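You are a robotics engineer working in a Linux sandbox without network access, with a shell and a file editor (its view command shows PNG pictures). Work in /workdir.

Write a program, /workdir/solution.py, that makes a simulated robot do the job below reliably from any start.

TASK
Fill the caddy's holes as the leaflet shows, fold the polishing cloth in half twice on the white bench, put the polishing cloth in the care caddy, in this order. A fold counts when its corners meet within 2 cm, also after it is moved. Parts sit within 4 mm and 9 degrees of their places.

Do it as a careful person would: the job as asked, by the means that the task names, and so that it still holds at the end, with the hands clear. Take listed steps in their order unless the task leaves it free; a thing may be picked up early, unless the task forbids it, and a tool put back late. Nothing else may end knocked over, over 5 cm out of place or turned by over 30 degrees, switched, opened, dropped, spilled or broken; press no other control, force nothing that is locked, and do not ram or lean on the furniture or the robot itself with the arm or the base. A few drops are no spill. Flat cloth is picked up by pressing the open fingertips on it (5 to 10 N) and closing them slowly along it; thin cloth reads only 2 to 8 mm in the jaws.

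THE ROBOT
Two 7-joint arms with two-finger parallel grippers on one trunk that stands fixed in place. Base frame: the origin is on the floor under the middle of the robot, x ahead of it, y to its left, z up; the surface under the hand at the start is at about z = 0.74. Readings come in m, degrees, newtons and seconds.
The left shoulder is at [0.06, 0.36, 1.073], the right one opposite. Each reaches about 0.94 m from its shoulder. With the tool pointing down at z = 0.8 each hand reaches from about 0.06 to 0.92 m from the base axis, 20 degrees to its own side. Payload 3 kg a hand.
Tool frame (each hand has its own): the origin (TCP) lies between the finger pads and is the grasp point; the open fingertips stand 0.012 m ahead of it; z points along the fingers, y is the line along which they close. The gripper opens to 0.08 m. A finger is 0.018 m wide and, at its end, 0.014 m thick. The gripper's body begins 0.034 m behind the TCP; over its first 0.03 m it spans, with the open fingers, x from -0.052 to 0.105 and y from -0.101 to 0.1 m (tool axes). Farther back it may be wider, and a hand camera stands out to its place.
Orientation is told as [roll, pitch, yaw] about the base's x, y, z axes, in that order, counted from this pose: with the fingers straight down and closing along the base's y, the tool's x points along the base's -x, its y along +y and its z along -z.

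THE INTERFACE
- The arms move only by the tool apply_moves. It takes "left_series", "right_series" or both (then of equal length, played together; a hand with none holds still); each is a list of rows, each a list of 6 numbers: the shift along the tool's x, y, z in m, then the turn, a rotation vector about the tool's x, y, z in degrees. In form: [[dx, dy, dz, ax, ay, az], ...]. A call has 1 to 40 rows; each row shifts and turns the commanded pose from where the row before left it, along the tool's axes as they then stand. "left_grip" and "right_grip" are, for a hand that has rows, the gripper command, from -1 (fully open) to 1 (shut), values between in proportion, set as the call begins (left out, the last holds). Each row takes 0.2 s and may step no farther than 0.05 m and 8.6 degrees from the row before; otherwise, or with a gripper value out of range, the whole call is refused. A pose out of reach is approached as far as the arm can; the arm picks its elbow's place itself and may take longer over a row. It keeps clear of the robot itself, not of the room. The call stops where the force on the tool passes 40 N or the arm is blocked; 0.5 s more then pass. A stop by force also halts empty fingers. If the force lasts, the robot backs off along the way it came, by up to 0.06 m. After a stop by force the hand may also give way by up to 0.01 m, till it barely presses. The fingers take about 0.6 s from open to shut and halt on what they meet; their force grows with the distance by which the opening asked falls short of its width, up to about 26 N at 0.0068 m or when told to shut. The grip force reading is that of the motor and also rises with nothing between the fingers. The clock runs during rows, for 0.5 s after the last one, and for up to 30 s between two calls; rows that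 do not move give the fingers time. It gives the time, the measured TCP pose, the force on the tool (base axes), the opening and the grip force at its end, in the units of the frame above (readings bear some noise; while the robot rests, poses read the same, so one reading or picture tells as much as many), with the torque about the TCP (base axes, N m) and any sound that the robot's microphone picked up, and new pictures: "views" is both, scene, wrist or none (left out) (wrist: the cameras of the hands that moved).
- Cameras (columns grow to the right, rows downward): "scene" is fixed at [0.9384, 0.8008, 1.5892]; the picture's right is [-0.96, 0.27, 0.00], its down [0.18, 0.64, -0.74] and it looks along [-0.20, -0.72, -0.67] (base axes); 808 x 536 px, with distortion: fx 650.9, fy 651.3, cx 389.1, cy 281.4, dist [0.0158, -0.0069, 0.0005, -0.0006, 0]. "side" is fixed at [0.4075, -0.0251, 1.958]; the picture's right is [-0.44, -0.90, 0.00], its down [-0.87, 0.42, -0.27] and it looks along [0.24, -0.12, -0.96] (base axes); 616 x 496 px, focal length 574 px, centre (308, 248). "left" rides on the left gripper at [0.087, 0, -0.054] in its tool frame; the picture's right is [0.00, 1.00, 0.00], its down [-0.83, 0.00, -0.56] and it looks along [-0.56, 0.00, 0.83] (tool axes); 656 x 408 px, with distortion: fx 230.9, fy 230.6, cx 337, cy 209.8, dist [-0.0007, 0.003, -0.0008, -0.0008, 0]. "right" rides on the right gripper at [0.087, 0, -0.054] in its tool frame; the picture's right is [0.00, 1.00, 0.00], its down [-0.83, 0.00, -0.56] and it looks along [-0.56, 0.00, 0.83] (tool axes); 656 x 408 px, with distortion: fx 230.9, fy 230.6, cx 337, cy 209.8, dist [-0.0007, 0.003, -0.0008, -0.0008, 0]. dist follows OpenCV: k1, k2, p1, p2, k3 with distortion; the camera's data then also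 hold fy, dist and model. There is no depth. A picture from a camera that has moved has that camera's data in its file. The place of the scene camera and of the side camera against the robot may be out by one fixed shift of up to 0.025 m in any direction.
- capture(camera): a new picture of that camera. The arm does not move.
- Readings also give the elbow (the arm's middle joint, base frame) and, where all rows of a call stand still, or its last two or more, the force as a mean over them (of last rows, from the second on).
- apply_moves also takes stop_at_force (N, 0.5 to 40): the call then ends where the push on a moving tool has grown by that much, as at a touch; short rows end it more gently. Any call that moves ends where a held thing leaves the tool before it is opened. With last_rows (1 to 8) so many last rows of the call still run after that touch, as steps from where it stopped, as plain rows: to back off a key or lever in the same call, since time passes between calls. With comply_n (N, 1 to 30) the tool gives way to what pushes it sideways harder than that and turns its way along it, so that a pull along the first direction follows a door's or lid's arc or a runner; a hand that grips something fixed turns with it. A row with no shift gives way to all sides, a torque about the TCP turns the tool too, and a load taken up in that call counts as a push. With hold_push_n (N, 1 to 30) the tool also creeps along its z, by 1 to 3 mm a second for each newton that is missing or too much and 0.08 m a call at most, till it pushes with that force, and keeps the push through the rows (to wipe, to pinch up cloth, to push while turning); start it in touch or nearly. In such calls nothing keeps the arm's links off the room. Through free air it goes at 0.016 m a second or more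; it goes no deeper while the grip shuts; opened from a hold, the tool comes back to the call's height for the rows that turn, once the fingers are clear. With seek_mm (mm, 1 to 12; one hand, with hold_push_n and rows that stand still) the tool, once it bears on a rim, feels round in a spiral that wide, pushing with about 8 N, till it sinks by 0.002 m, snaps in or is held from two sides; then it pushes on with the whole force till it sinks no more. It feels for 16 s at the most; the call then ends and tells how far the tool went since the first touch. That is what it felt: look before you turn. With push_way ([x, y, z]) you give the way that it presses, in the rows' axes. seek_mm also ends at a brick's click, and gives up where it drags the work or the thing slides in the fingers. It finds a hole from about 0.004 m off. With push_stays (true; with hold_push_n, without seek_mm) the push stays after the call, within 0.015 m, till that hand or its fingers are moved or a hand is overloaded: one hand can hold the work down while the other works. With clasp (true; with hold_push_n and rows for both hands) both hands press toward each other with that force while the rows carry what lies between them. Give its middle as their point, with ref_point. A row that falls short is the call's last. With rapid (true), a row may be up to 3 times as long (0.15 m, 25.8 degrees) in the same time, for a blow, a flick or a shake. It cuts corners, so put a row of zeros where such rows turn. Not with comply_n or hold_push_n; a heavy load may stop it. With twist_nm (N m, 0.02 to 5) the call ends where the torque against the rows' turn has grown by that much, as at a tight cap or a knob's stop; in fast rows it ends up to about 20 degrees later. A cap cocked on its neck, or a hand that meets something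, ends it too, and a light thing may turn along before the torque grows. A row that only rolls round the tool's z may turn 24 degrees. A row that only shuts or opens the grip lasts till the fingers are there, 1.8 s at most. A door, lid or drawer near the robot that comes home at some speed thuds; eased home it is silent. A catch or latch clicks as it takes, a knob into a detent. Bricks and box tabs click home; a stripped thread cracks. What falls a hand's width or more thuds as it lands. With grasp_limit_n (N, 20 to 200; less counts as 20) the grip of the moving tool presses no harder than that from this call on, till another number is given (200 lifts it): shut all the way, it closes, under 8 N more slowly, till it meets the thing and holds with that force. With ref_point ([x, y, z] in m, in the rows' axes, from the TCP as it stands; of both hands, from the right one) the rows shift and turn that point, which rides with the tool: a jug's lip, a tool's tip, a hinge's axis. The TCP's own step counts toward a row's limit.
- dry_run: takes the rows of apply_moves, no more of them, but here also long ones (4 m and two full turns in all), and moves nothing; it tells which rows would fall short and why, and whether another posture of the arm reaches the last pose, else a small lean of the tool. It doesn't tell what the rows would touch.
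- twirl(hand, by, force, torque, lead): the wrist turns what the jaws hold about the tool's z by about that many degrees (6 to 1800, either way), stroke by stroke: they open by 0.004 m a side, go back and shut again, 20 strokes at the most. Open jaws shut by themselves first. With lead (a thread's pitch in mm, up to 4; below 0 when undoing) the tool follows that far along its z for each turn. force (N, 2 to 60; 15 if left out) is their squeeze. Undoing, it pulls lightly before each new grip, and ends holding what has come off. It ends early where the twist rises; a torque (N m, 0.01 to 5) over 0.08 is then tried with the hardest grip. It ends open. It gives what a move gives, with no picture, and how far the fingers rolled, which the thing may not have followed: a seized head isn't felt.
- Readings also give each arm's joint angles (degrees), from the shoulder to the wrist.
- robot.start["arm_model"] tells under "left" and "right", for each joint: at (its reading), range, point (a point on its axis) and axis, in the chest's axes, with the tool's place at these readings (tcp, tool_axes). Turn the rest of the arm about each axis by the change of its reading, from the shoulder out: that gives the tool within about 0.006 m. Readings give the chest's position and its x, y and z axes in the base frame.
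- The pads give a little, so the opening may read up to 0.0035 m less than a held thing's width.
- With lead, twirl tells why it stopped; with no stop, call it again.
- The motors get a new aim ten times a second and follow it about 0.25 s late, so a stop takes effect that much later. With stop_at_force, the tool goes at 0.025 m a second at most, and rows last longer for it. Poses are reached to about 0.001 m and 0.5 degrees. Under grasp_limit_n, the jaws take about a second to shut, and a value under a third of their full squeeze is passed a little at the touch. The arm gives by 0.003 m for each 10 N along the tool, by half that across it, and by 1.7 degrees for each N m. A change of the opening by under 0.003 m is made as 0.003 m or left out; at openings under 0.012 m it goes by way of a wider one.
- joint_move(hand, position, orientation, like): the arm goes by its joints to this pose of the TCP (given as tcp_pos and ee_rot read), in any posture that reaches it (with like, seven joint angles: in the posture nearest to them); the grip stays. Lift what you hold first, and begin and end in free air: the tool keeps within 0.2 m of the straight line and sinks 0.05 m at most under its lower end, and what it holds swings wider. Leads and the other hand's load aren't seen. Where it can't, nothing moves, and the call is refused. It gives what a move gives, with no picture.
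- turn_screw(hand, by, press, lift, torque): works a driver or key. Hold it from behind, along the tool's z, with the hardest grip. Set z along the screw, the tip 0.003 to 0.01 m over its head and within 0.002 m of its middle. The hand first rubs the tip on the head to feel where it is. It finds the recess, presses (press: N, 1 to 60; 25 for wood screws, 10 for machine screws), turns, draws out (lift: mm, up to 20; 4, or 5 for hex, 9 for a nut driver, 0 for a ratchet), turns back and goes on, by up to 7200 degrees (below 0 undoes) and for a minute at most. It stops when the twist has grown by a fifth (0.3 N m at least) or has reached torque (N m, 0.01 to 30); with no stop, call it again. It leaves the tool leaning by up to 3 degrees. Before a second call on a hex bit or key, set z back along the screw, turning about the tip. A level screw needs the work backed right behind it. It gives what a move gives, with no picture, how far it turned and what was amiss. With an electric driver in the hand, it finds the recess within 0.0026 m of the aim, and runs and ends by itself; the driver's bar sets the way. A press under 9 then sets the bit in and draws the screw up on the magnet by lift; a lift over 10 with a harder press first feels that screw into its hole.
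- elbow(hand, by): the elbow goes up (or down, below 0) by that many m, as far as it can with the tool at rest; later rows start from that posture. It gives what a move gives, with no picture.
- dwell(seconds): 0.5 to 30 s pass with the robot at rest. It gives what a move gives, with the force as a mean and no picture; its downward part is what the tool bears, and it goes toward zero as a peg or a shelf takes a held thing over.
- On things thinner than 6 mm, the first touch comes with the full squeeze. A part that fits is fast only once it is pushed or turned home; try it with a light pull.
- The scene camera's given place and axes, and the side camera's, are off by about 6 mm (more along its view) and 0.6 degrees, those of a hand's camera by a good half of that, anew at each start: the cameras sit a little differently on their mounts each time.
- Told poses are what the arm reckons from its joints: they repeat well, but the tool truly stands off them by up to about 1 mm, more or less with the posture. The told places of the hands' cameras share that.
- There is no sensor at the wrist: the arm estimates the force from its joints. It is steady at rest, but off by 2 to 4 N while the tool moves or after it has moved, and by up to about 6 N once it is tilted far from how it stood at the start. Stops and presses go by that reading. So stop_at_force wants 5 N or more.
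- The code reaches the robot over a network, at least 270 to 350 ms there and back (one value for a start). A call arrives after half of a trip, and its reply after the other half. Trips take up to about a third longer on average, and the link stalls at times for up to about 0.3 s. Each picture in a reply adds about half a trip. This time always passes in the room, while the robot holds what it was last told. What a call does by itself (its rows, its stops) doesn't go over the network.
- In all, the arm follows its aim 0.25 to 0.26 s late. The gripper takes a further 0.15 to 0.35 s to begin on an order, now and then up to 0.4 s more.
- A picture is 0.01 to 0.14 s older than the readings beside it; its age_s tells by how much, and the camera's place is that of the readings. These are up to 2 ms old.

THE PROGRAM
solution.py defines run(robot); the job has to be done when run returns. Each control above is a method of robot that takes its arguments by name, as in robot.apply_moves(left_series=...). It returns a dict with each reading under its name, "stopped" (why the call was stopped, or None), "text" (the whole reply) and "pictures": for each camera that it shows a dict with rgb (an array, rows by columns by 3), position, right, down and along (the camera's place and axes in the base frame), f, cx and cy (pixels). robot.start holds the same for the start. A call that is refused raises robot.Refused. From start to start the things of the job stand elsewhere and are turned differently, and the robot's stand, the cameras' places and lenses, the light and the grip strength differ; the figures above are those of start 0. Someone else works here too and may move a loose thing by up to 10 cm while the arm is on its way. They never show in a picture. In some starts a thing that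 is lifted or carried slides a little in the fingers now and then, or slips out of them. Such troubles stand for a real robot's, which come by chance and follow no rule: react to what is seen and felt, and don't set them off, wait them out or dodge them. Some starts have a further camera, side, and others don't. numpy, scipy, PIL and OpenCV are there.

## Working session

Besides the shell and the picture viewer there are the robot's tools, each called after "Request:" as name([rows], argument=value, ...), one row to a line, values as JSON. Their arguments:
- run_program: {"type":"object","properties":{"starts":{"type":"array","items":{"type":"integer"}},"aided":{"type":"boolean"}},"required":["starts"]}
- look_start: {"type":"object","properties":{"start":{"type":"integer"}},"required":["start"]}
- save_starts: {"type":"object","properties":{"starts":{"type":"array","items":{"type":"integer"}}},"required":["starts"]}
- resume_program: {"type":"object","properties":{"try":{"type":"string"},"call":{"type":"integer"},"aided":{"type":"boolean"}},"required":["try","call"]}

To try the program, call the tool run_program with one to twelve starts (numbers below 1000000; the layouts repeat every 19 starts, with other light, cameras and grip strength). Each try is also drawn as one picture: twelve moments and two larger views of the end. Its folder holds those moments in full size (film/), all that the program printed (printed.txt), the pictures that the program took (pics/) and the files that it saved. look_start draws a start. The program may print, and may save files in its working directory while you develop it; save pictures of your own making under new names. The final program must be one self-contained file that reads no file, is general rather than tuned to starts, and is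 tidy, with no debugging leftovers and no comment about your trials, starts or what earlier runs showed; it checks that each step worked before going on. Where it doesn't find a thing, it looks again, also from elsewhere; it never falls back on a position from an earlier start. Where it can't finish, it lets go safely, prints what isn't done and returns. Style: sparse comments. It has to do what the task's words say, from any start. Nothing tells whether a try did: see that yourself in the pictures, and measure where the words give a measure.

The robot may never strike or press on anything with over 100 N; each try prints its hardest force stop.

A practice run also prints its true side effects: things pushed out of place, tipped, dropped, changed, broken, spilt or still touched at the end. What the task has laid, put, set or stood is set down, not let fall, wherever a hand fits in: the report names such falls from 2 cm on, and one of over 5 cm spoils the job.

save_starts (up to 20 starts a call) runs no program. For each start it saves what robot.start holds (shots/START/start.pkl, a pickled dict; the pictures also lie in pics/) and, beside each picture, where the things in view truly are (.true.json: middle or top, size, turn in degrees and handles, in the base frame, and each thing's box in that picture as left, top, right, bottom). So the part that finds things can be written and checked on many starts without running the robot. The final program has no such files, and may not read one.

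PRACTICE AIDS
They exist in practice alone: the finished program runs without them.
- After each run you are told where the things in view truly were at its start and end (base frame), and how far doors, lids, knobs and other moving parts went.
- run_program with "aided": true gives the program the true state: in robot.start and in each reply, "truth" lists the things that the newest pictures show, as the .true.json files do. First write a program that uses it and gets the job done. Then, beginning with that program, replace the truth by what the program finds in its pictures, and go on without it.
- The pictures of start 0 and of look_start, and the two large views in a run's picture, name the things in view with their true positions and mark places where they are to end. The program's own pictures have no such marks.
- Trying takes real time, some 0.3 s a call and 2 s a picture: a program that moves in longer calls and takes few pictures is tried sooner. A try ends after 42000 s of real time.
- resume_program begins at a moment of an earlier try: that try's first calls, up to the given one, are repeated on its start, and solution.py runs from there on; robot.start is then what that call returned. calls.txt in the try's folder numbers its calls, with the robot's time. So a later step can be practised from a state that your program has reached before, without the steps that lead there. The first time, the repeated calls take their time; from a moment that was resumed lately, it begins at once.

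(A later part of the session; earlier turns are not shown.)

Request:
run_program(starts=[1900,1901,1902,1903,1905,1906,1908,1910,1912,1913,1915,1918], aided=true)

```text
start 1900: the program ran to its end; ended at 473 s after 170 calls; force stops 0; side effects: none; picture: runs/032_start1900/film.png
truly, at the start (base frame, m): care caddy middle [0.638, -0.278, 0.758], turned -7.0 degrees; polish bottle middle [0.828, -0.116, 0.798], turned 39.0 degrees; oil bottle middle [0.828, -0.025, 0.791], turned 158.0 degrees; yellow wax crayon middle [0.697, -0.075, 0.776], turned 56.0 degrees; touch-up marker middle [0.55, -0.072, 0.794], turned -99.0 degrees; red wax crayon middle [0.752, -0.045, 0.776], turned -83.0 degrees; stencil brush middle [0.633, -0.085, 0.797], turned -99.0 degrees; polishing cloth middle [0.68, 0.175, 0.74], its own corners [[0.505, 0.312, 0.741], [0.543, 0.012, 0.741], [0.845, 0.044, 0.741], [0.807, 0.343, 0.741]], 100% lying open; white bench top [0.81, -0.015, 0.74], turned -90.0 degrees; care caddy top [0.635, -0.307, 0.746], turned -7.0 degrees; marker holder middle [0.571, -0.075, 0.75], turned -99.0 degrees
truly, at the end (base frame, m): care caddy middle [0.639, -0.278, 0.758], turned -7.0 degrees; polish bottle middle [0.553, -0.166, 0.806], turned 13.0 degrees; oil bottle middle [0.605, -0.169, 0.799], turned -86.0 degrees; yellow wax crayon middle [0.757, -0.187, 0.784], turned 87.0 degrees; touch-up marker middle [0.649, -0.175, 0.796], turned -52.0 degrees; red wax crayon middle [0.72, -0.183, 0.784], turned 108.0 degrees; stencil brush middle [0.685, -0.179, 0.799], turned -177.0 degrees; polishing cloth middle [0.635, -0.314, 0.749], its own corners [[0.562, -0.236, 0.747], [0.572, -0.233, 0.748], [0.572, -0.24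, 0.75], [0.574, -0.24, 0.747]], 27% lying open; white bench top [0.81, -0.015, 0.74], turned -90.0 degrees; care caddy top [0.635, -0.307, 0.746], turned -7.0 degrees

start 1901: the program ran to its end; ended at 625 s after 222 calls; force stops 0; side effects: none; picture: runs/032_start1901/film.png
truly, at the start (base frame, m): care caddy middle [0.578, -0.295, 0.758], turned -93.0 degrees; polish bottle middle [0.764, -0.227, 0.798], turned 81.0 degrees; oil bottle middle [0.773, -0.065, 0.791], turned -161.0 degrees; yellow wax crayon middle [0.415, -0.097, 0.776], turned 7.0 degrees; touch-up marker middle [0.584, -0.1, 0.794], turned -78.0 degrees; red wax crayon middle [0.666, -0.023, 0.776], turned 59.0 degrees; stencil brush middle [0.666, -0.082, 0.797], turned -78.0 degrees; polishing cloth middle [0.609, 0.206, 0.74], its own corners [[0.468, 0.377, 0.741], [0.439, 0.077, 0.741], [0.741, 0.042, 0.741], [0.769, 0.342, 0.741]], 100% lying open; white bench top [0.71, -0.015, 0.74], turned -90.0 degrees; care caddy top [0.548, -0.294, 0.746], turned -93.0 degrees; marker holder middle [0.604, -0.096, 0.75], turned -78.0 degrees
truly, at the end (base frame, m): care caddy middle [0.578, -0.295, 0.758], turned -93.0 degrees; polish bottle middle [0.684, -0.202, 0.806], turned 54.0 degrees; oil bottle middle [0.684, -0.256, 0.799], turned -134.0 degrees; yellow wax crayon middle [0.675, -0.408, 0.784], turned 91.0 degrees; touch-up marker middle [0.681, -0.299, 0.796], turned -48.0 degrees; red wax crayon middle [0.677, -0.37, 0.784], turned 41.0 degrees; stencil brush middle [0.679, -0.335, 0.799], turned -59.0 degrees; polishing cloth middle [0.554, -0.301, 0.751], its own corners [[0.485, -0.37, 0.747], [0.486, -0.373, 0.755], [0.492, -0.37,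 0.762], [0.493, -0.362, 0.747]], 26% lying open; white bench top [0.71, -0.015, 0.74], turned -90.0 degrees; care caddy top [0.548, -0.294, 0.746], turned -93.0 degrees; leg foot middle [0.75, 0.62, 0.773], turned -90.0 degrees; leg foot middle [0.75, 0.71, 0.773], turned -90.0 degrees

start 1902: the program ran to its end; ended at 433 s after 167 calls; force stops 0; side effects: none; picture: runs/032_start1902/film.png
truly, at the start (base frame, m): care caddy middle [0.567, -0.26, 0.758], turned -89.0 degrees; polish bottle middle [0.743, -0.12, 0.798], turned 4.0 degrees; oil bottle middle [0.769, -0.23, 0.791], turned -113.0 degrees; yellow wax crayon middle [0.679, -0.069, 0.776], turned 134.0 degrees; touch-up marker middle [0.481, -0.066, 0.794], turned -85.0 degrees; red wax crayon middle [0.474, -0.003, 0.776], turned -168.0 degrees; stencil brush middle [0.565, -0.058, 0.797], turned -85.0 degrees; polishing cloth middle [0.579, 0.198, 0.74], its own corners [[0.429, 0.361, 0.741], [0.417, 0.059, 0.741], [0.72, 0.041, 0.741], [0.732, 0.343, 0.741]], 100% lying open; white bench top [0.71, -0.015, 0.74], turned -90.0 degrees; care caddy top [0.537, -0.26, 0.746], turned -89.0 degrees; marker holder middle [0.502, -0.064, 0.75], turned -85.0 degrees; care kit leaflet middle [0.903, 0.027, 0.873], turned -94.0 degrees
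truly, at the end (base frame, m): care caddy middle [0.567, -0.26, 0.758], turned -90.0 degrees; polish bottle middle [0.668, -0.16, 0.806], turned -15.0 degrees; oil bottle middle [0.669, -0.214, 0.799], turned -60.0 degrees; yellow wax crayon middle [0.671, -0.367, 0.784], turned 139.0 degrees; touch-up marker middle [0.669, -0.256, 0.796], turned -60.0 degrees; red wax crayon middle [0.668, -0.329, 0.784], turned 164.0 degrees; stencil brush middle [0.67, -0.292, 0.799], turned -60.0 degrees; polishing cloth middle [0.529, -0.256, 0.749], its own corners [[0.603, -0.177, 0.747], [0.602, -0.183, 0.748], [0.594, -0.185, 0.75], [0.594, -0.187, 0.747]], 27% lying open; white bench top [0.71, -0.015, 0.74], turned -90.0 degrees; care caddy top [0.537, -0.26, 0.746], turned -90.0 degrees; leg foot middle [0.75, 0.62, 0.773], turned -90.0 degrees

start 1903: the program ran to its end; ended at 524 s after 188 calls; force stops 0; side effects: none; picture: runs/032_start1903/film.png
truly, at the start (base frame, m): care caddy middle [0.673, -0.27, 0.758], turned -90.0 degrees; polish bottle middle [0.735, -0.087, 0.798], turned 60.0 degrees; oil bottle middle [0.805, -0.095, 0.791], turned 52.0 degrees; yellow wax crayon middle [0.765, 0.022, 0.776], turned -28.0 degrees; touch-up marker middle [0.569, -0.063, 0.794], turned -78.0 degrees; red wax crayon middle [0.45, 0.027, 0.776], turned -152.0 degrees; stencil brush middle [0.652, -0.046, 0.797], turned -78.0 degrees; polishing cloth middle [0.628, 0.252, 0.74], its own corners [[0.484, 0.421, 0.741], [0.461, 0.12, 0.741], [0.763, 0.09, 0.741], [0.786, 0.391, 0.741]], 100% lying open; white bench top [0.76, 0.035, 0.74], turned -90.0 degrees; care caddy top [0.643, -0.27, 0.746], turned -90.0 degrees; marker holder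 middle [0.59, -0.059, 0.75], turned -78.0 degrees
truly, at the end (base frame, m): care caddy middle [0.673, -0.27, 0.758], turned -90.0 degrees; polish bottle middle [0.776, -0.171, 0.806], turned 33.0 degrees; oil bottle middle [0.776, -0.224, 0.799], turned 90.0 degrees; yellow wax crayon middle [0.776, -0.376, 0.784], turned -18.0 degrees; touch-up marker middle [0.776, -0.268, 0.796], turned -50.0 degrees; red wax crayon middle [0.776, -0.339, 0.784], turned -161.0 degrees; stencil brush middle [0.776, -0.304, 0.799], turned -51.0 degrees; polishing cloth middle [0.647, -0.273, 0.749], its own corners [[0.578, -0.352, 0.747], [0.574, -0.346, 0.749], [0.582, -0.344, 0.751], [0.578, -0.34, 0.747]], 27% lying open; white bench top [0.76, 0.035, 0.74], turned -90.0 degrees; care caddy top [0.643, -0.27, 0.746], turned -90.0 degrees

start 1905: the program ran to its end; ended at 502 s after 190 calls; force stops 0; side effects: none; picture: runs/032_start1905/film.png
truly, at the start (base frame, m): care caddy middle [0.618, -0.276, 0.758], turned -90.0 degrees; polish bottle middle [0.761, -0.083, 0.798], turned 133.0 degrees; oil bottle middle [0.808, -0.174, 0.791], turned 85.0 degrees; yellow wax crayon middle [0.691, -0.034, 0.776], turned 66.0 degrees; touch-up marker middle [0.55, -0.062, 0.794], turned -104.0 degrees; red wax crayon middle [0.674, 0.017, 0.777], turned 117.0 degrees; stencil brush middle [0.632, -0.082, 0.797], turned -104.0 degrees; polishing cloth middle [0.676, 0.149, 0.74], its own corners [[0.51, 0.296, 0.741], [0.529, -0.006, 0.741], [0.832, 0.007, 0.741], [0.813, 0.309, 0.741]], 100% lying open; white bench top [0.81, -0.015, 0.74], turned -90.0 degrees; care caddy top [0.588, -0.277, 0.746], turned -90.0 degrees; marker holder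 middle [0.57, -0.067, 0.75], turned -104.0 degrees
truly, at the end (base frame, m): care caddy middle [0.618, -0.276, 0.758], turned -90.0 degrees; polish bottle middle [0.721, -0.177, 0.806], turned 106.0 degrees; oil bottle middle [0.72, -0.231, 0.799], turned 122.0 degrees; yellow wax crayon middle [0.721, -0.383, 0.784], turned 88.0 degrees; touch-up marker middle [0.72, -0.274, 0.796], turned -130.0 degrees; red wax crayon middle [0.72, -0.346, 0.784], turned -121.0 degrees; stencil brush middle [0.72, -0.31, 0.799], turned -96.0 degrees; polishing cloth middle [0.585, -0.271, 0.754], its own corners [[0.64, -0.191, 0.749], [0.635, -0.186, 0.756], [0.622, -0.191, 0.767], [0.639, -0.2, 0.747]], 24% lying open; white bench top [0.81, -0.015, 0.74], turned -90.0 degrees; care caddy top [0.588, -0.276, 0.746], turned -90.0 degrees

start 1906: the program ran to its end; ended at 429 s after 154 calls; force stops 0; side effects: none; picture: runs/032_start1906/film.png
truly, at the start (base frame, m): care caddy middle [0.621, -0.385, 0.758], turned -177.0 degrees; polish bottle middle [0.683, -0.168, 0.798], turned 58.0 degrees; oil bottle middle [0.779, -0.141, 0.791], turned 28.0 degrees; yellow wax crayon middle [0.446, -0.258, 0.776], turned -115.0 degrees; touch-up marker middle [0.495, -0.168, 0.794], turned -100.0 degrees; red wax crayon middle [0.795, -0.281, 0.776], turned 128.0 degrees; stencil brush middle [0.578, -0.182, 0.797], turned -100.0 degrees; polishing cloth middle [0.634, 0.094, 0.74], its own corners [[0.47, 0.243, 0.741], [0.485, -0.059, 0.741], [0.789, -0.049, 0.741], [0.773, 0.252, 0.741]], 100% lying open; white bench top [0.76, -0.115, 0.74], turned -90.0 degrees; care caddy top [0.62, -0.356, 0.746], turned -177.0 degrees; marker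 holder middle [0.516, -0.171, 0.75], turned -100.0 degrees; care kit leaflet middle [0.968, -0.104, 0.873], turned -94.0 degrees
truly, at the end (base frame, m): care caddy middle [0.622, -0.385, 0.758], turned -177.0 degrees; polish bottle middle [0.725, -0.482, 0.806], turned 31.0 degrees; oil bottle middle [0.671, -0.484, 0.799], turned 39.0 degrees; yellow wax crayon middle [0.52, -0.491, 0.784], turned -97.0 degrees; touch-up marker middle [0.628, -0.487, 0.796], turned -76.0 degrees; red wax crayon middle [0.556, -0.489, 0.784], turned -142.0 degrees; stencil brush middle [0.593, -0.488, 0.799], turned -74.0 degrees; polishing cloth middle [0.618, -0.358, 0.749], its own corners [[0.537, -0.292, 0.748], [0.541, -0.29, 0.749], [0.544, -0.293, 0.75], [0.545, -0.297, 0.747]], 27% lying open; white bench top [0.76, -0.115, 0.74], turned -90.0 degrees; care caddy top [0.62, -0.355, 0.746], turned -177.0 degrees; leg foot middle [0.8, 0.52, 0.773], turned -90.0 degrees; leg foot middle [0.8, 0.61, 0.773], turned -90.0 degrees; leg tube middle [0.75, 0.692, 0.784], turned -90.0 degrees; marker holder middle [0.516, -0.171, 0.75], turned -100.0 degrees

start 1908: the program ran to its end; ended at 469 s after 162 calls; force stops 0; side effects: none; picture: runs/032_start1908/film.png
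truly, at the start (base frame, m): care caddy middle [0.611, -0.185, 0.758], turned -104.0 degrees; polish bottle middle [0.784, 0.058, 0.798], turned -114.0 degrees; oil bottle middle [0.702, 0.076, 0.791], turned -169.0 degrees; yellow wax crayon middle [0.445, 0.161, 0.776], turned 165.0 degrees; touch-up marker middle [0.566, 0.012, 0.794], turned -86.0 degrees; red wax crayon middle [0.518, 0.066, 0.776], turned 115.0 degrees; stencil brush middle [0.649, 0.017, 0.797], turned -86.0 degrees; polishing cloth middle [0.645, 0.283, 0.74], its own corners [[0.485, 0.436, 0.741], [0.492, 0.134, 0.741], [0.796, 0.136, 0.741], [0.788, 0.438, 0.741]], 100% lying open; white bench top [0.76, 0.085, 0.74], turned -90.0 degrees; care caddy top [0.582, -0.178, 0.746], turned -104.0 degrees; marker holder middle [0.587, 0.013, 0.75], turned -86.0 degrees
truly, at the end (base frame, m): care caddy middle [0.611, -0.185, 0.758], turned -104.0 degrees; polish bottle middle [0.734, -0.114, 0.806], turned -144.0 degrees; oil bottle middle [0.721, -0.166, 0.799], turned 163.0 degrees; yellow wax crayon middle [0.686, -0.313, 0.784], turned 136.0 degrees; touch-up marker middle [0.71, -0.207, 0.796], turned -59.0 degrees; red wax crayon middle [0.694, -0.278, 0.784], turned 89.0 degrees; stencil brush middle [0.703, -0.242, 0.799], turned -68.0 degrees; polishing cloth middle [0.584, -0.181, 0.749], its own corners [[0.498, -0.241, 0.747], [0.498, -0.236, 0.749], [0.503, -0.235, 0.75], [0.507, -0.236, 0.747]], 27% lying open; white bench top [0.76, 0.085, 0.74], turned -90.0 degrees; care caddy top [0.582, -0.178, 0.746], turned -104.0 degrees

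start 1910: the program ran to its end; ended at 441 s after 156 calls; force stops 0; side effects: none; picture: runs/032_start1910/film.png
truly, at the start (base frame, m): care caddy middle [0.532, -0.333, 0.758], turned -84.0 degrees; polish bottle middle [0.748, -0.243, 0.798], turned -166.0 degrees; oil bottle middle [0.597, -0.123, 0.791], turned 7.0 degrees; yellow wax crayon middle [0.667, -0.088, 0.776], turned -113.0 degrees; touch-up marker middle [0.444, -0.118, 0.794], turned -108.0 degrees; red wax crayon middle [0.746, -0.127, 0.776], turned -141.0 degrees; stencil brush middle [0.524, -0.144, 0.797], turned -108.0 degrees; polishing cloth middle [0.576, 0.099, 0.74], its own corners [[0.41, 0.246, 0.741], [0.429, -0.056, 0.741], [0.732, -0.043, 0.741], [0.713, 0.259, 0.741]], 100% lying open; white bench top [0.71, -0.065, 0.74], turned -90.0 degrees; care caddy top [0.503, -0.337, 0.746], turned -84.0 degrees; marker holder middle [0.464, -0.124, 0.75], turned -108.0 degrees
truly, at the end (base frame, m): care caddy middle [0.532, -0.333, 0.758], turned -84.0 degrees; polish bottle middle [0.624, -0.223, 0.806], turned 168.0 degrees; oil bottle middle [0.629, -0.279, 0.799], turned -19.0 degrees; yellow wax crayon middle [0.648, -0.429, 0.784], turned -52.0 degrees; touch-up marker middle [0.634, -0.319, 0.796], turned -126.0 degrees; red wax crayon middle [0.642, -0.391, 0.784], turned -153.0 degrees; stencil brush middle [0.638, -0.356, 0.799], turned -112.0 degrees; polishing cloth middle [0.498, -0.332, 0.751], its own corners [[0.564, -0.248, 0.747], [0.565, -0.257, 0.749], [0.56, -0.259, 0.75], [0.555, -0.257, 0.747]], 26% lying open; white bench top [0.71, -0.065, 0.74], turned -90.0 degrees; care caddy top [0.503, -0.337, 0.746], turned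 -84.0 degrees; leg foot middle [0.75, 0.57, 0.773], turned -90.0 degrees; leg foot middle [0.75, 0.66, 0.773], turned -90.0 degrees; leg tube middle [0.7, 0.742, 0.784], turned -90.0 degrees; leg foot middle [0.84, 0.57, 0.773], turned -90.0 degrees; foot holder middle [0.795, 0.615, 0.751], turned -90.0 degrees

start 1912: the program ran to its end; ended at 1332 s after 330 calls; force stops 3, the hardest at 40 N; side effects: none; picture: runs/032_start1912/film.png
truly, at the start (base frame, m): care caddy middle [0.47, -0.315, 0.758], turned -92.0 degrees; polish bottle middle [0.659, -0.123, 0.798], turned 7.0 degrees; oil bottle middle [0.596, -0.125, 0.791], turned -52.0 degrees; yellow wax crayon middle [0.331, -0.103, 0.776], turned 123.0 degrees; touch-up marker middle [0.438, -0.139, 0.794], turned -86.0 degrees; red wax crayon middle [0.39, -0.075, 0.776], turned -10.0 degrees; stencil brush middle [0.522, -0.133, 0.797], turned -86.0 degrees; polishing cloth middle [0.502, 0.105, 0.74], its own corners [[0.347, 0.263, 0.741], [0.344, -0.039, 0.741], [0.648, -0.047, 0.741], [0.65, 0.255, 0.741]], 100% lying open; white bench top [0.66, -0.065, 0.74], turned -90.0 degrees; care caddy top [0.441, -0.314, 0.746], turned -92.0 degrees; marker holder middle [0.459, -0.137, 0.75], turned -86.0 degrees
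truly, at the end (base frame, m): care caddy middle [0.474, -0.263, 0.758], turned -94.0 degrees; polish bottle middle [0.582, -0.172, 0.806], turned -23.0 degrees; oil bottle middle [0.58, -0.227, 0.799], turned -72.0 degrees; yellow wax crayon middle [0.49, -0.374, 0.756], turned 84.0 degrees; touch-up marker middle [0.575, -0.269, 0.796], turned -66.0 degrees; red wax crayon middle [0.57, -0.341, 0.784], turned -52.0 degrees; stencil brush middle [0.572, -0.305, 0.799], turned -82.0 degrees; polishing cloth middle [0.502, 0.105, 0.74], its own corners [[0.347, 0.263, 0.741], [0.344, -0.039, 0.741], [0.648, -0.047, 0.741], [0.65, 0.255, 0.741]], 100% lying open; white bench top [0.66, -0.065, 0.74], turned -90.0 degrees; care caddy top [0.444, -0.261, 0.746], turned -94.0 degrees; leg foot middle [0.7, 0.57, 0.773], turned -90.0 degrees; leg foot middle [0.7, 0.66, 0.773], turned -90.0 degrees; leg foot middle [0.79, 0.57, 0.773], turned -90.0 degrees; leg tube middle [0.65, 0.742, 0.784], turned -90.0 degrees; foot holder middle [0.745, 0.615, 0.751], turned -90.0 degrees; leg foot middle [0.79, 0.66, 0.773], turned -90.0 degrees
Stopped: the yellow crayon could not be stowed. Not done: fill the caddy's holes; fold the cloth once; fold the cloth a second time; put the cloth in the caddy.

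start 1913: the program ran to its end; ended at 502 s after 184 calls; force stops 0; side effects: none; picture: runs/032_start1913/film.png
truly, at the start (base frame, m): care caddy middle [0.63, -0.242, 0.758], turned -93.0 degrees; polish bottle middle [0.787, -0.046, 0.798], turned -41.0 degrees; oil bottle middle [0.858, -0.123, 0.791], turned -174.0 degrees; yellow wax crayon middle [0.681, 0.02, 0.776], turned -178.0 degrees; touch-up marker middle [0.619, -0.036, 0.794], turned -99.0 degrees; red wax crayon middle [0.511, -0.043, 0.776], turned 3.0 degrees; stencil brush middle [0.702, -0.049, 0.797], turned -99.0 degrees; polishing cloth middle [0.669, 0.25, 0.74], its own corners [[0.543, 0.432, 0.741], [0.489, 0.135, 0.741], [0.787, 0.075, 0.741], [0.84, 0.372, 0.741]], 100% lying open; white bench top [0.81, 0.035, 0.74], turned -90.0 degrees; care caddy top [0.601, -0.24, 0.746], turned -93.0 degrees; marker holder middle [0.64, -0.04, 0.75], turned -99.0 degrees
truly, at the end (base frame, m): care caddy middle [0.63, -0.242, 0.758], turned -93.0 degrees; polish bottle middle [0.738, -0.147, 0.806], turned -67.0 degrees; oil bottle middle [0.734, -0.201, 0.799], turned -147.0 degrees; yellow wax crayon middle [0.729, -0.353, 0.784], turned -115.0 degrees; touch-up marker middle [0.732, -0.245, 0.796], turned -69.0 degrees; red wax crayon middle [0.73, -0.316, 0.784], turned -18.0 degrees; stencil brush middle [0.731, -0.28, 0.799], turned -77.0 degrees; polishing cloth middle [0.611, -0.239, 0.749], its own corners [[0.535, -0.312, 0.747], [0.534, -0.305, 0.749], [0.54, -0.307, 0.75], [0.541, -0.305, 0.747]], 27% lying open; white bench top [0.81, 0.035, 0.74], turned -90.0 degrees; care caddy top [0.601, -0.24, 0.746], turned -93.0 degrees

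start 1915: the program ran to its end; ended at 466 s after 178 calls; force stops 0; side effects: none; picture: runs/032_start1915/film.png
truly, at the start (base frame, m): care caddy middle [0.543, -0.198, 0.758], turned -91.0 degrees; polish bottle middle [0.727, -0.121, 0.798], turned 41.0 degrees; oil bottle middle [0.698, 0.069, 0.791], turned -158.0 degrees; yellow wax crayon middle [0.565, 0.069, 0.776], turned 110.0 degrees; touch-up marker middle [0.552, -0.02, 0.794], turned -94.0 degrees; red wax crayon middle [0.462, 0.052, 0.776], turned 54.0 degrees; stencil brush middle [0.636, -0.026, 0.797], turned -94.0 degrees; polishing cloth middle [0.576, 0.249, 0.74], its own corners [[0.41, 0.396, 0.741], [0.429, 0.094, 0.741], [0.732, 0.107, 0.741], [0.713, 0.409, 0.741]], 100% lying open; white bench top [0.71, 0.085, 0.74], turned -90.0 degrees; care caddy top [0.513, -0.197, 0.746], turned -91.0 degrees; marker holder middle [0.573, -0.022, 0.75], turned -94.0 degrees; care kit leaflet middle [0.899, 0.011, 0.873], turned -89.0 degrees
truly, at the end (base frame, m): care caddy middle [0.543, -0.198, 0.758], turned -91.0 degrees; polish bottle middle [0.645, -0.099, 0.806], turned 14.0 degrees; oil bottle middle [0.646, -0.156, 0.799], turned -102.0 degrees; yellow wax crayon middle [0.643, -0.308, 0.784], turned 134.0 degrees; touch-up marker middle [0.646, -0.197, 0.796], turned -23.0 degrees; red wax crayon middle [0.645, -0.269, 0.784], turned -3.0 degrees; stencil brush middle [0.645, -0.234, 0.799], turned 118.0 degrees; polishing cloth middle [0.513, -0.202, 0.749], its own corners [[0.443, -0.279, 0.747], [0.443, -0.277, 0.749], [0.45, -0.274, 0.753], [0.445, -0.268, 0.747]], 26% lying open; white bench top [0.71, 0.085, 0.74], turned -90.0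 degrees; care caddy top [0.513, -0.197, 0.746], turned -91.0 degrees; leg foot middle [0.75, 0.72, 0.773], turned -90.0 degrees

start 1918: the program ran to its end; ended at 408 s after 349 calls; force stops 0; side effects: none; picture: runs/032_start1918/film.png
truly, at the start (base frame, m): care caddy middle [0.736, -0.353, 0.758], turned -176.0 degrees; polish bottle middle [0.884, -0.129, 0.798], turned 94.0 degrees; oil bottle middle [0.794, -0.152, 0.791], turned 64.0 degrees; yellow wax crayon middle [0.565, -0.243, 0.776], turned -90.0 degrees; touch-up marker middle [0.623, -0.159, 0.794], turned -91.0 degrees; red wax crayon middle [0.591, -0.109, 0.776], turned 42.0 degrees; stencil brush middle [0.707, -0.161, 0.797], turned -91.0 degrees; polishing cloth middle [0.751, 0.087, 0.74], its own corners [[0.582, 0.23, 0.741], [0.607, -0.071, 0.741], [0.91, -0.051, 0.741], [0.885, 0.25, 0.741]], 100% lying open; white bench top [0.86, -0.115, 0.74], turned -90.0 degrees; care caddy top [0.734, -0.324, 0.746], turned -176.0 degrees; marker holder middle [0.644, -0.159, 0.75], turned -91.0 degrees
truly, at the end (base frame, m): care caddy middle [0.736, -0.353, 0.758], turned -176.0 degrees; polish bottle middle [0.844, -0.446, 0.806], turned 72.0 degrees; oil bottle middle [0.789, -0.452, 0.799], turned 81.0 degrees; yellow wax crayon middle [0.61, 0.0, 0.777], turned -113.0 degrees; touch-up marker middle [0.748, -0.454, 0.796], turned -109.0 degrees; red wax crayon middle [0.674, -0.46, 0.784], turned 98.0 degrees; stencil brush middle [0.711, -0.457, 0.799], turned -68.0 degrees; polishing cloth middle [0.751, 0.087, 0.74], its own corners [[0.582, 0.23, 0.741], [0.607, -0.071, 0.741], [0.91, -0.051, 0.741], [0.885, 0.25, 0.741]], 100% lying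 open; white bench top [0.86, -0.115, 0.74], turned -90.0 degrees; care caddy top [0.734, -0.324, 0.746], turned -176.0 degrees; marker holder middle [0.644, -0.159, 0.75], turned -91.0 degrees
Stopped: no way was found to grip the polish bottle. Not done: fill the caddy's holes; fold the cloth once; fold the cloth a second time; put the cloth in the caddy.
```

```bash
cd /workdir; python dev/rec.py 032 | cut -c1-400 | head -60
```

```text
== 1900
   yellow ye0/0/51>H pp
== 1901
   red re32/0/54>H SLIP re-78/-9/51>S re32/0/54>H pp
   yellow ye0/0/51>H SLIP ye0/0/51>H
== 1902
   oil oi12/0/96>H ppppp
== 1903
   oil oi12/0/96>H SLIP oi12/0/96>H
== 1905
== 1906
== 1908
   yellow ye0/0/51>H ye0/0/51>H
== 1910
== 1912
   polish po0/0/110>H SLIP po0/0/110>H
   oil oi12/0/96>H SLIP oi12/0/96>H q0.22
== 1913
   yellow ye0/0/51>H SLIP ye0/0/51>H
== 1915
== 1918
   yellow xxxxxxxxxxxxxxxxxxxxxxxxxxxxxxxxxxxxxxxxxxxxxxxxxxxxxxxxxxxxxxxxxxxxxxxxxxxxxxxx yeL-12/0/52>S short short short short short
```

```bash
cd /workdir; cat src/e_fill.py
```

```text
Stance = namedtuple("Stance", "score p R foot axis")
SLACK, CARRY = 0.015, 0.06
PROBES = [(0, 0), (2.5, 0), (-2.5, 0), (5, 0), (-5, 0), (0, 2.5), (0, -2.5), (3, 2.6), (-3, -2.6), (3, -2.6), (-3, 2.6)]


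class Grip(namedtuple("Grip", "lean foot width roll")):
    """lean: of the hand when the part stands; foot: the part's, in tool axes; roll: of the hand round a lying part."""

    def load(self, name):
        return name, self.foot, Z @ ori(0, self.lean)


def upright(axis):
    return axis[2] > 0.99


def standing(axis):
    return axis[2] > 0.8


def tip_drop(lean):
    """How far the fingertips of a leaning hand reach below its grasp point."""
    return TIP * np.cos(np.radians(lean)) + 0.01 * np.sin(np.radians(abs(lean)))


def grips(name, axis):
    hold, width = np.divide(KINDS[name].hold, 1000)
    if standing(axis):
        return [Grip(lean, -Z * (hold + tip_drop(lean) - TIP) @ ori(0, lean), width, 0)
                for lean in (0, -12, 12, -24, 24, -36, 32, -48, 42, 52)]
    found = []
    for hold, width in [(hold, width)] + [(share * height(name), 2 * radius(name)) for share in (0.6, 0.42, 0.2)]:
        for lean, roll in grid([-48, 48, -56, 58, -62, -70, -78, 75, -88, 88], [0, -9, 9, -17, 17]).reshape(-1, 2):
            depth = radius(name) - 0.001 - ((width + SLACK) / 2 + 0.014) * np.sin(np.radians(abs(roll)))
            if depth > (0.004 if abs(lean) >= 70 else 0.0055):
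                short = max(0.0, tip_drop(90 - abs(lean)) - depth)
                found.append(Grip(lean, (X * short * np.sign(lean) - Z * hold) @ ori(0, lean), width, roll))
    return found


def stances(hand, foot, axis, grip, balls):
    """Hand poses that have the part at this pose, the roomiest first."""
    tilt = about(np.cross(Z, axis), np.degrees(np.arccos(axis[2])))
    near, found = balls[norm(balls[:, :3] - foot) < 0.35], []
    for yaw in np.arange(*yaw_range(hand, foot), 10) if standing(axis) else [bearing(axis) + 180 * (grip.lean < 0) + grip.roll]:
        R = tilt @ ori(yaw, grip.lean)
        p = foot - R @ grip.foot
        slack = min(ease(hand, p, R), ease(hand, p + Z * 0.1, R))
        gap = hand_gap(p, R, grip.width + SLACK, near) if slack > 0.002 else -1
        if gap > 0.001:
            crowding = 0.13 - norm(near[:, :3] - wrist_place(hand, p, R)).min(initial=0.13)
            found.append(Stance(min(gap, 0.018) + 2 * min(gap, 0.008) + 0.3 * (min(slack, 0.05) - crowding), p, R, foot, axis))
    return sorted(found, key=lambda s: -s.score)


class Filler(Bench):
    """Puts the parts into the caddy's holes."""

    def free_spots(self, balls):
        spots = grid(np.arange(self.edge + 0.1, 0.72, 0.03), np.arange(-0.15, 0.26, 0.03), [BENCH]).reshape(-1, 3)
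        room = norm(spots[:, None, :2] - balls[:, :2]).min(1)
        room[norm(spots[:, :2] - self.caddy[:2]) < 0.2] = 0
        return spots[np.argsort(0.1 * norm(spots - [0.6, 0, BENCH]) - np.minimum(room, 0.14))[:2]]

    def destinations(self, hand, name, grip, home):
        """Stances at the part's hole if it is to go home, or else at a free spot where it can be gripped anew."""
        balls = self.balls(name)
        found = stances(hand, hole_place(self.caddy, name, SOCKET), Z, grip, balls) if home else []
        if found:
            return found
        spots = self.free_spots(balls)
        goals = [(s, Z, 0.1) for s in spots if -grip.foot @ (Z @ ori(0, grip.lean)) > 0.4 * height(name)]
        if abs(grip.lean) > 45:
            goals += [(spots[0] + Z * radius(name) - heading(a) * 0.05, heading(a), 0.2) for a in (-60, -90, -120)]
        found = [s._replace(score=s.score - cost) for foot, axis, cost in goals for s in stances(hand, foot, axis, grip, balls)]
        return sorted(found, key=lambda s: -s.score)

    def route(self, hand, stops):
        way, last = [], self.pose(hand)
        for p, R in stops:
            way += sweep(hand, (at(last[0], max(last[0][2], 0.95)), last[1]), (at(p, 0.95), R), 90) + [(p, R)]
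            last = p, R
        return way

    def plan(self, name, home):
        """The hand, grip and stance that take the part from where it is, or None."""
        balls = self.balls(name)
        for hand in ("right", "left"):
            options = []
            for grip in grips(name, self.parts[name][1]):
                sources = stances(hand, *self.parts[name], grip, balls)
                for goal in self.destinations(hand, name, grip, home)[:12] if sources else []:
                    for source in sources:
                        turning = len(sweep(hand, source[1:3], goal[1:3], 30)) + len(sweep(hand, self.pose(hand), source[1:3], 30)) / 2
                        cost = 1e-4 * abs(grip.lean) + 8e-4 * abs(grip.roll) + 6e-4 * turning
                        options.append((source.score + goal.score - cost, grip, source, goal))
            options.sort(key=lambda o: -o[0])
            while options:
                _, grip, source, goal = options[0]
                if self.reaches(hand, self.route(hand, [source[1:3], goal[1:3]])):
                    L('# plan', name, hand, grip.lean, 'roll', grip.roll, mm(norm(grip.foot)), round(source.score, 3), round(goal.score, 3), goal.foot)  #D
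                    return hand, grip, source
                L('# no reach', hand, grip.lean)  #D
                bad = 2 if not self.reaches(hand, self.route(hand, [source[1:3]])) else 3
                options = [o for o in options if o[1].lean != grip.lean or angle_between(o[bad].R, options[0][bad].R) > 25]
        return None

    def pick(self, name, hand, grip, stance, sure):
        """Grip the part; tell whether it was there and is held. sure: it has just been searched for."""
        p, R, up = stance.p, stance.R, stance.axis if standing(stance.axis) else Z
        DBG.tag = 'hover ' + name  #D
        self.park("left" if hand == "right" else "right")
        if not self.travel(hand, p + up * max(0.895 - p[2], 0.06), R, grip=grip.width + SLACK, views="wrist"):
            return False
        foot, _, quality = refine_part([self.view(hand)], name, stance.foot, stance.axis)
        DBG.part('hover', name, foot, _, quality)  #D
        off = norm(foot - stance.foot)
        if quality < (0.15 if sure else 0.3) or (off > (0.003 if hand == "right" else 0.008) and not sure):
            return False
        if hand == "right" and upright(stance.axis) and off < 0.003:
            p = p + (foot - stance.foot) / 2
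        DBG.tag = 'down ' + name  #D
        if self.go(hand, p, R, step=0.02, stop_at_force=12) or self.go(hand, p, R, step=0.005, stop_at_force=8):
            self.rest([hand], 1, grip=0.0)
            if abs(self.width(hand) - grip.width + 0.001) < 0.005:
                DBG.tag = 'carry ' + name  #D
                self.shift([hand], up * 0.035, step=0.012)
                return True
            self.rest([hand], 1, grip=grip.width + SLACK)
        self.shift([hand], up * 0.08, step=0.02)
        return False

    def holds(self, hand):
        return self.width(hand) > 0.008 and "left the tool" not in (self.reading["stopped"] or "")

    def hover(self, hand, goal, load):
        """Hold the part low beside its hole, on the tray's side if may be, so that the camera sees both."""
        name, R = load[0], goal.R
        spots = [goal.p + Z * CARRY]
        if goal.foot[2] == SOCKET and hand == "right":
            rim = at(goal.foot, RIM) + heading(np.arange(0, 360, 30)) * (KINDS[name].hole[1] / 1000 + 0.004)
            balls, span = self.balls(name), np.arange(-0.075, 0.08, 0.015)
            shifts = grid(span, span, [CARRY, 0.08, 0.1, 0.12]).reshape(-1, 3)
            costs = shifts[:, 2] + 0.4 * norm((goal.foot + shifts - self.tray())[:, :2]) + 0.3 * norm(shifts[:, :2])
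            for p in goal.p + shifts[costs.argsort()]:
                fingers = [[*(p + R[:, 1] * side), 0.018] for side in (-0.018, 0.018)]
                hiding = np.vstack([balls[balls[:, 2] > RIM], part_balls(name, p + R @ load[1], R @ load[2]), fingers])
                if in_sight(p, R, rim, hiding) and ease(hand, p, R) > 0.008 and clear(p, R, load, balls):
                    spots.insert(0, p)
                    break
            L('# spot', mm(spots[0] - goal.p), len(spots))  #D
        DBG.drop(self, hand, name, spots[0], R, load)  #D
        return any(self.holds(hand) and self.travel(hand, p, R, load, views="wrist") for p in spots)

    def carry(self, hand, name, grip, home, play):
        """Bring the part over its destination; return the stance there, or None, and the grip as it now is.

        play: the swing in the fingers, in degrees, that is put down to the picture.
        """
        DBG.tag = 'carry ' + name  #D
        for attempt in range(6):
            if not self.holds(hand):
                break
            load = grip.load(name)
            goals = sorted(self.destinations(hand, name, grip, home)[:12], key=lambda s: 6e-4 * len(sweep(hand, self.pose(hand), s[1:3], 30)) - s.score)
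            goal = next((s for s in goals if self.reaches(hand, self.route(hand, [s[1:3]]))), None)
            if goal is None:
                break
            if not self.hover(hand, goal, load) or not self.holds(hand):
                continue
            view = self.view(hand)
            p, R = view.tool
            foot, axis = held_pose(view, name, p + R @ load[1], R @ load[2])
            DBG.part('held %s' % (DBG.held,), name, foot, axis, 0)  #D
            swing = np.degrees(np.arcsin(np.cross(R @ load[2], axis) @ R[:, 1]))
            if abs(swing) > play * (1 + attempt / 2):
                grip = grip._replace(lean=grip.lean + swing, foot=(foot - p) @ R)
                continue
            slid = (p + R @ load[1] - foot) @ axis
            if slid > 0.007:
                goal = goal._replace(p=goal.p + goal.axis * slid)
            if goal.foot[2] != SOCKET or hand == "left":
                return goal, grip
            before = self.caddy
            if not self.find_caddy([view]):
                self.shift([hand], Z * 0.06)
                views = self.look_at(hole_place(self.caddy, name), load, 1.03)
                self.find_caddy(views) or self.find_caddy(views, rough_caddy(views, [n for n in KINDS if n not in self.seated], before))
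                if attempt < 1 or norm(self.caddy[:2] - before[:2]) > 0.008:
                    continue
            hole = hole_place(self.caddy, name, SOCKET)
            DBG.hole(name, hole)  #D
            return goal._replace(p=goal.p + hole - goal.foot, foot=hole), grip
        return None, grip

    def sink(self, hand, p, R, lowest):
        """Lower the held part toward p till it bears on something; return the height left over p."""
        for _ in range(3):
            self.follow({hand: [(at(p, lowest + z), R) for z in np.linspace(0.006, 0, 7)]}, step=0.003, stop_at_force=6)
            left = self.pose(hand)[0][2] - p[2]
            if not 0.004 < left < RIM - SOCKET - 0.005 or not self.holds(hand):
                break
        return left

    def set_down(self, hand, name, goal, grip):
        """Lower the part into its hole, feeling round the rim for it, or onto the bench."""
        DBG.tag = 'in'  #D
        rim = RIM - SOCKET if goal.foot[2] == SOCKET else 0.01
        ahead, start = unit(np.cross(goal.R[:, 1], Z)), rim + 0.005
        lowest = min(goal.p[2], (goal.foot - goal.R @ grip.foot)[2]) - 0.004
        self.travel(hand, goal.p + Z * (rim + 0.025), goal.R, grip.load(name))
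        for a, b in PROBES:
            if not self.holds(hand):
                return False
            aim = goal.p + (ahead * a + goal.R[:, 1] * b) / 1000
            if self.pose(hand)[0][2] < aim[2] + start:
                self.go(hand, at(self.pose(hand)[0], aim[2] + start), goal.R)
            self.go(hand, aim + Z * start, goal.R, step=0.005, stop_at_force=8)
            left = self.sink(hand, aim, goal.R, lowest)
            L('# probe', a, b, mm(left))  #D
            if left < start - 0.014 or goal.foot[2] != SOCKET:
                return self.holds(hand)
            start = max(start, left + 0.006)
        return False

    def move(self, name, hand, grip, stance, home, sure):
        """Take the part to its hole or a free spot, and find out where it has ended."""
        spot = stance.foot
        if self.pick(name, hand, grip, stance, sure):
            del self.parts[name]
            for turn in range(4):
                goal, grip = self.carry(hand, name, grip, home and turn < 2, 10 if upright(stance.axis) and not turn else 3)
                if not self.holds(hand) or (goal and self.set_down(hand, name, goal, grip)):
                    break
            else:
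                raise Trouble(f"the {name} could not be set down")
            spot, placed = self.pose(hand)[0], self.holds(hand)
            DBG.tag = 'up ' + name  #D
            self.rest([hand], 1, grip=grip.width + SLACK)
            self.go(hand, at(spot, max(0.91, spot[2] + 0.03)), self.pose(hand)[1], step=0.025, views="wrist")
            if placed:
                self.parts[name], spot = (goal.foot, goal.axis), goal.foot
                if spot[2] == SOCKET and refine_part([self.view(hand)], name, spot, Z, 0.002)[2] > 0.22:
                    return
        self.search(name, spot)

    def rolls(self, name):
        """Shifts of a lying part, sideways or else lengthways, that meet nothing and end where it can be gripped."""
        foot, axis = self.parts[name]
        balls, own = self.balls(name), part_balls(name, foot, axis)
        ways = heading(bearing(axis) + np.array([90, -90, 0, 180]))
        for way in sorted(ways, key=lambda w: abs(w @ axis) + w @ (foot - [0.6, -0.05, 0])):
            shifts = np.outer(np.arange(0, 0.15, 0.01), way)
            gaps = np.array([(norm(own[:, None, :3] + s - balls[:, :3]) - own[:, 3:]).min(0) - balls[:, 3] for s in shifts])
            free = (gaps > np.minimum(gaps[0], 0) - 0.004).all(1) & (own[:, 0].min() + shifts[:, 0] > self.edge + 0.02)
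            for shift in shifts[np.minimum.accumulate(free)][2::2]:
                self.parts[name] = foot + shift, axis
                plan = self.plan(name, True)
                self.parts[name] = foot, axis
                if plan:
                    yield shift
                    break

    def nudge(self, name):
        """Push a lying part clear with the shut fingers, from behind or else from above; tell whether it was tried."""
        foot, axis = self.parts[name]
        r, middle, balls, others = radius(name), foot + axis * 0.42 * height(name), self.balls(), self.balls(name)
        for shift in self.rolls(name):
            way, options, lengthways = unit(shift), [], abs(unit(shift) @ axis) > 0.5
            rear = foot + axis * height(name) * (way @ axis < 0) if lengthways else middle - way * r
            pushes = [(rear - way * back - Z * r / 2, shift + way * (back - 0.005), False) for back in (0.013, 0.024)]
            pushes += [(middle + way * ahead + Z * (r + 0.004), shift if lengthways else way * min(2 * r, 0.028), True) for ahead in (-0.002, 0.004)]
            for tips, stroke, above in pushes:
                for turn, lean in grid([0, 180, -25, 25, 155, 205, -90, 90], np.arange(-45, 46, 15)).reshape(-1, 2):
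                    R = ori(bearing(way) + turn, lean)
                    p = tips - at(R[:, 2], 0) * TIP + Z * tip_drop(lean)
                    gap = min(hand_gap(p, R, 0, balls), hand_gap(p + stroke, R, 0, others))
                    cost = 0.1 * above + 2e-4 * (abs(lean) + abs(wrap(2 * turn))) - min(gap, 0.008)
                    options += [(cost + 0.02 * (h == "left"), h, p, R, stroke, above) for h in HANDS
                                if gap > 0.0005 and min(ease(h, p + Z * z, R) for z in (0, 0.1)) > 0.002]
            for _, hand, p, R, stroke, above in sorted(options, key=lambda o: o[0])[:10]:
                if not self.reaches(hand, self.route(hand, [(p, R), (p + stroke, R)])):
                    continue
                DBG.tag = 'nudge ' + name; L('# nudge', name, hand, mm(shift), mm(stroke), above, np.round(R[:, 2], 2))  #D
                self.park("left" if hand == "right" else "right")
                if self.travel(hand, p + Z * 0.08, R, grip=0.0) and self.go(hand, p, R, step=0.01, stop_at_force=8):
                    if above:
                        self.rest([hand], 5, hold_push_n=5)
                    self.shift([hand], stroke, step=0.004, **({"hold_push_n": 5} if above else {"stop_at_force": 10}))
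                self.shift([hand], Z * 0.08, step=0.02)
                self.rest([hand], 1, grip=0.08)
                self.search(name, middle + stroke)
                return True
        return False

    def stow(self, name):
        """Seat the part; where it lies awkwardly or others stand in the hand's way, make room first."""
        for attempt in range(14):
            foot, axis = self.parts[name]
            if upright(axis) and norm((foot - hole_place(self.caddy, name))[:2]) < 0.004:
                del self.parts[name]
                self.seated.append(name)
                return
            if abs(self.reading["right_joint angles"][2]) > 35:
                self.posture("right", *ELBOW_UP)
            middle = foot + axis * height(name) / 2
            gaps = {n: norm((self.parts[n][0] - middle)[:2]) for n in self.parts if n != name}
            for other in [name] + sorted((n for n in gaps if gaps[n] < 0.16), key=gaps.get):
                plan = self.plan(other, other == name)
                if plan:
                    self.move(other, *plan, other == name, other == name and attempt > 0)
                if plan or (other == name and not standing(axis) and self.nudge(name)):
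                    break
            else:
                raise Trouble(f"no way was found to grip the {name}")
        raise Trouble(f"the {name} could not be stowed")

    def fill(self):
        self.survey()
        for name in KINDS:
            self.stow(name)
            DBG.part('seated %.0f' % self.reading['clock'], name, hole_place(self.caddy, name, SOCKET), Z, 0)  #D
        DBG.tag = 'filled'  #D
        views = self.look_at((self.caddy + self.holder) * [0.5, 0.5, 0], z=1.04)
        self.renew(views)
        for name in KINDS:
            hole = hole_place(self.caddy, name, SOCKET)
            if refine_part(views, name, hole, Z)[2] < 0.29:
                L('# note not seated', name)  #D
                self.seated.remove(name)
                self.search(name, hole)
                self.stow(name)
```

```bash
cd /workdir; grep -E '^#|!!|heard|sound' runs/032_start1918/log.txt | cut -c1-170 | uniq -c | sed -n '1,200p' | awk 'NR>28' | head -70; echo; grep -n 'yellow' runs/032_start1918/log.txt | tail -32 | cut -c1-190
```

```text
      1 # seated 142 marker ([-1.6, 0.5, 0.0], 0) 1.0 0
      1 # plan brush right 12 roll 0 78.8 0.049 0.049 [ 0.7105 -0.4571  0.748 ]
      1 # hover brush ([-0.7, 0.7, 0.1], 0) 1.0 0.61
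      1 # spot [15.0, 75.0, 60.0] 2
      1 # held (1.0, np.float64(-1.1), 0, 0.63, 0.59) brush ([-0.5, -0.2, -0.7], 1) 1.0 0
      1 # hole brush [1.2, 0.5]
      1   in r [0.7102, -0.4568, 0.8267] [0.1, -11.9, 6.7] F [-0.1, 0.3, 1.7] w 0.0139 167.7 J [-13, 35, 4, 111, 2, 22, -18] !! stopped in row 16 (right hand): the force on the t
      1 # probe 0 0 -0.1
      1 # seated 171 brush ([-0.6, 0.0, 0.1], 0) 1.0 0
      1 # plan red crayon right 32 roll 0 54.5 0.049 0.041 [ 0.6745 -0.4597  0.748 ]
      1 # hover red crayon ([1.0, 0.0, 0.0], 0) 1.0 0.64
      1 # spot [0.0, 45.0, 60.0] 2
      1 # held (1.0, np.float64(0.0), 0, 0.64, 0.58) red crayon ([-0.1, -0.7, -1.0], 0) 1.0 0
      1 # hole red crayon [1.6, 0.1]
      1   in r [0.674, -0.4602, 0.8022] [0.2, -32.0, 25.8] F [0.7, -0.3, 0.3] w 0.0188 199.6 J [-24, 48, 1, 94, -123, -28, 81] !! stopped in row 16 (right hand): the force on the
      1 # probe 0 0 -0.3
      1 # seated 203 red crayon ([0.9, 0.1, 0.0], 0) 1.0 0
      1 # no reach right 0
      1 # no reach right 12
      1 # no reach right 0
      1 # no reach right 12
      1 # no reach right 0
      1 # no reach right 12
      1 # no reach right -12
      1 # no reach right 12
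      1 # no reach right 0
      1 # no reach right 24
      1 # no reach right -12
      1 # no reach right 24
      2 # no reach right -12
      1 # no reach right 32
      2 # no reach right 12
      1 # no reach right 32
      1 # no reach right -24
      1 # no reach right 24
      1 # no reach right -24
      1 # no reach right 0
      1 # no reach right 24
      1 # no reach right -12
      1 # no reach right -24
      1 # no reach right -12
      2 # no reach right 24
      2 # no reach right 0
      1 # no reach right -48
      1 # no reach right 24
      1 # no reach right 32
      1 # no reach right 12
      1 # no reach right 24
      2 # no reach right 32
      2 # no reach right 42
      1 # no reach right 12
      1 # no reach right -24
      1 # no reach right -36
      1 # no reach right -24
      1 # no reach right 12
      1 # no reach right 32
      1 # no reach right -36
      2 # no reach right -24
      1 # no reach right -36
      1 # no reach right 42
      1 # no reach right -36
      1 # no reach right 24
      1 # no reach right -12
      1 # no reach right 0
      1 # no reach right -48
      1 # no reach right 0
      1 # no reach right -48
      1 # no reach right 24
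      1 # no reach right -12
      1 # no reach right 32

14:# locate yellow crayon ([-0.7, -0.1, 0.0], 0) 1.0 0.76
182:# plan yellow crayon left -12 roll 0 52.8 0.049 -0.051 [0.6105 0.     0.74  ]
183:  hover yellow crayon r [0.673, -0.4591, 0.9244] [-0.3, -32.2, 25.5] F [-0.5, -1.6, -0.6] w 0.0347 273.1 J [-34, 37, 19, 90, -160, -33, 119]  
184:!! short hover yellow crayon [([-0.8, 0.8, -35.6], 1)]
185:  hover yellow crayon r [0.6687, -0.4592, 0.9281] [-0.7, -31.9, 26.8] F [-0.7, -2.5, 0.0] w 0.0799 275.2 J [-34, 37, 19, 91, -160, -33, 118]  
186:!! short hover yellow crayon [([168.7, 20.8, -131.9], 46)]
187:  hover yellow crayon l [0.5641, -0.2422, 0.8948] [0.0, 11.9, 165.0] F [1.2, -1.1, -2.0] w 0.0347 281.5 J [45, 50, 9, 72, -18, 50, -134]  
188:# hover yellow crayon ([0.4, 1.4, 0.0], 0) 1.0 0.53
189:  down yellow crayon l [0.565, -0.2441, 0.7934] [0.0, 11.9, 165.0] F [0.4, 0.6, -0.3] w 0.0347 286.8 J [47, 60, 6, 68, -18, 43, -133]  
190:  down yellow crayon l [0.565, -0.2441, 0.7935] [0.0, 11.9, 165.0] F [0.5, 0.7, -0.4] w 0.0188 288.2 J [47, 60, 6, 68, -18, 43, -133]  
191:  carry yellow crayon l [0.5648, -0.2434, 0.8279] [0.0, 11.9, 165.0] F [0.6, -0.3, -4.0] w 0.0188 289.7 J [46, 57, 7, 70, -18, 45, -134]  
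192:  carry yellow crayon l [0.6111, -0.0007, 0.8536] [-0.2, 12.3, 141.5] F [-0.5, -2.6, -3.9] w 0.0188 293.9 J [16, 33, 17, 112, -18, 25, -174]  
193:# held (1.0, np.float64(0.0), 0, 0.38, 0.36) yellow crayon ([0.2, -0.7, -0.2], 1) 1.0 0
198:  up yellow crayon l [0.6101, -0.0001, 0.7935] [-0.2, 12.2, 142.0] F [1.3, -1.4, -0.9] w 0.0347 302.4 J [20, 40, 13, 110, -19, 19, -172]  
199:  up yellow crayon l [0.6108, -0.0, 0.9103] [-0.2, 12.2, 142.1] F [-0.2, 1.9, -3.3] w 0.0347 304.4 J [14, 27, 20, 112, -15, 31, -175]  
200:  search yellow crayon l [0.6106, 0.0006, 0.9596] [-0.2, 12.2, 142.1] F [0.3, 1.8, -2.6] w 0.0347 305.9 J [12, 22, 22, 112, -12, 36, -177]  
201:  search yellow crayon l [0.5019, 0.4798, 1.0603] [0.1, -0.1, -60.4] F [0.4, -0.7, -2.3] w 0.0799 312.2 J [-12, -15, -3, 136, -1, 58, -75]  
202:  search yellow crayon r [0.6586, -0.4098, 0.9316] [0.1, -28.7, 19.1] F [-0.8, -0.4, -0.3] w 0.0799 313.9 J [-9, 30, -6, 98, -144, -32, 120]  
203:!! short search yellow crayon [([80.3, -448.1, -48.4], 76)]
204:  search yellow crayon r [0.659, -0.41, 0.9319] [0.1, -28.7, 19.1] F [-0.3, 0.3, 0.3] w 0.0799 315.4 J [-9, 30, -6, 98, -144, -32, 120]  
205:  search yellow crayon r [0.6554, -0.3995, 0.9327] [-0.3, -28.4, 19.8] F [2.1, 0.0, -2.5] w 0.0799 316.9 J [-6, 30, -8, 99, -144, -32, 120]  
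206:!! short search yellow crayon [([83.2, -367.4, -47.3], 39)]
207:  search yellow crayon r [0.6554, -0.3995, 0.9325] [-0.3, -28.3, 19.8] F [0.8, -1.6, -1.7] w 0.0799 318.4 J [-6, 30, -8, 99, -144, -32, 120]  
208:  search yellow crayon r [0.6536, -0.3863, 0.9326] [-0.9, -27.7, 23.6] F [-0.5, -0.1, 1.2] w 0.0799 319.9 J [-5, 30, -8, 98, -144, -33, 118]  
209:!! short search yellow crayon [([11.0, -348.0, -47.4], 110)]
210:  search yellow crayon r [0.6537, -0.3866, 0.9327] [-0.8, -27.7, 23.5] F [-0.6, -0.1, 1.3] w 0.0799 321.5 J [-5, 30, -8, 98, -144, -33, 118]  
211:# seated 322 yellow crayon ([27.0, -462.8, 7.0], 1) 1.0 0
```

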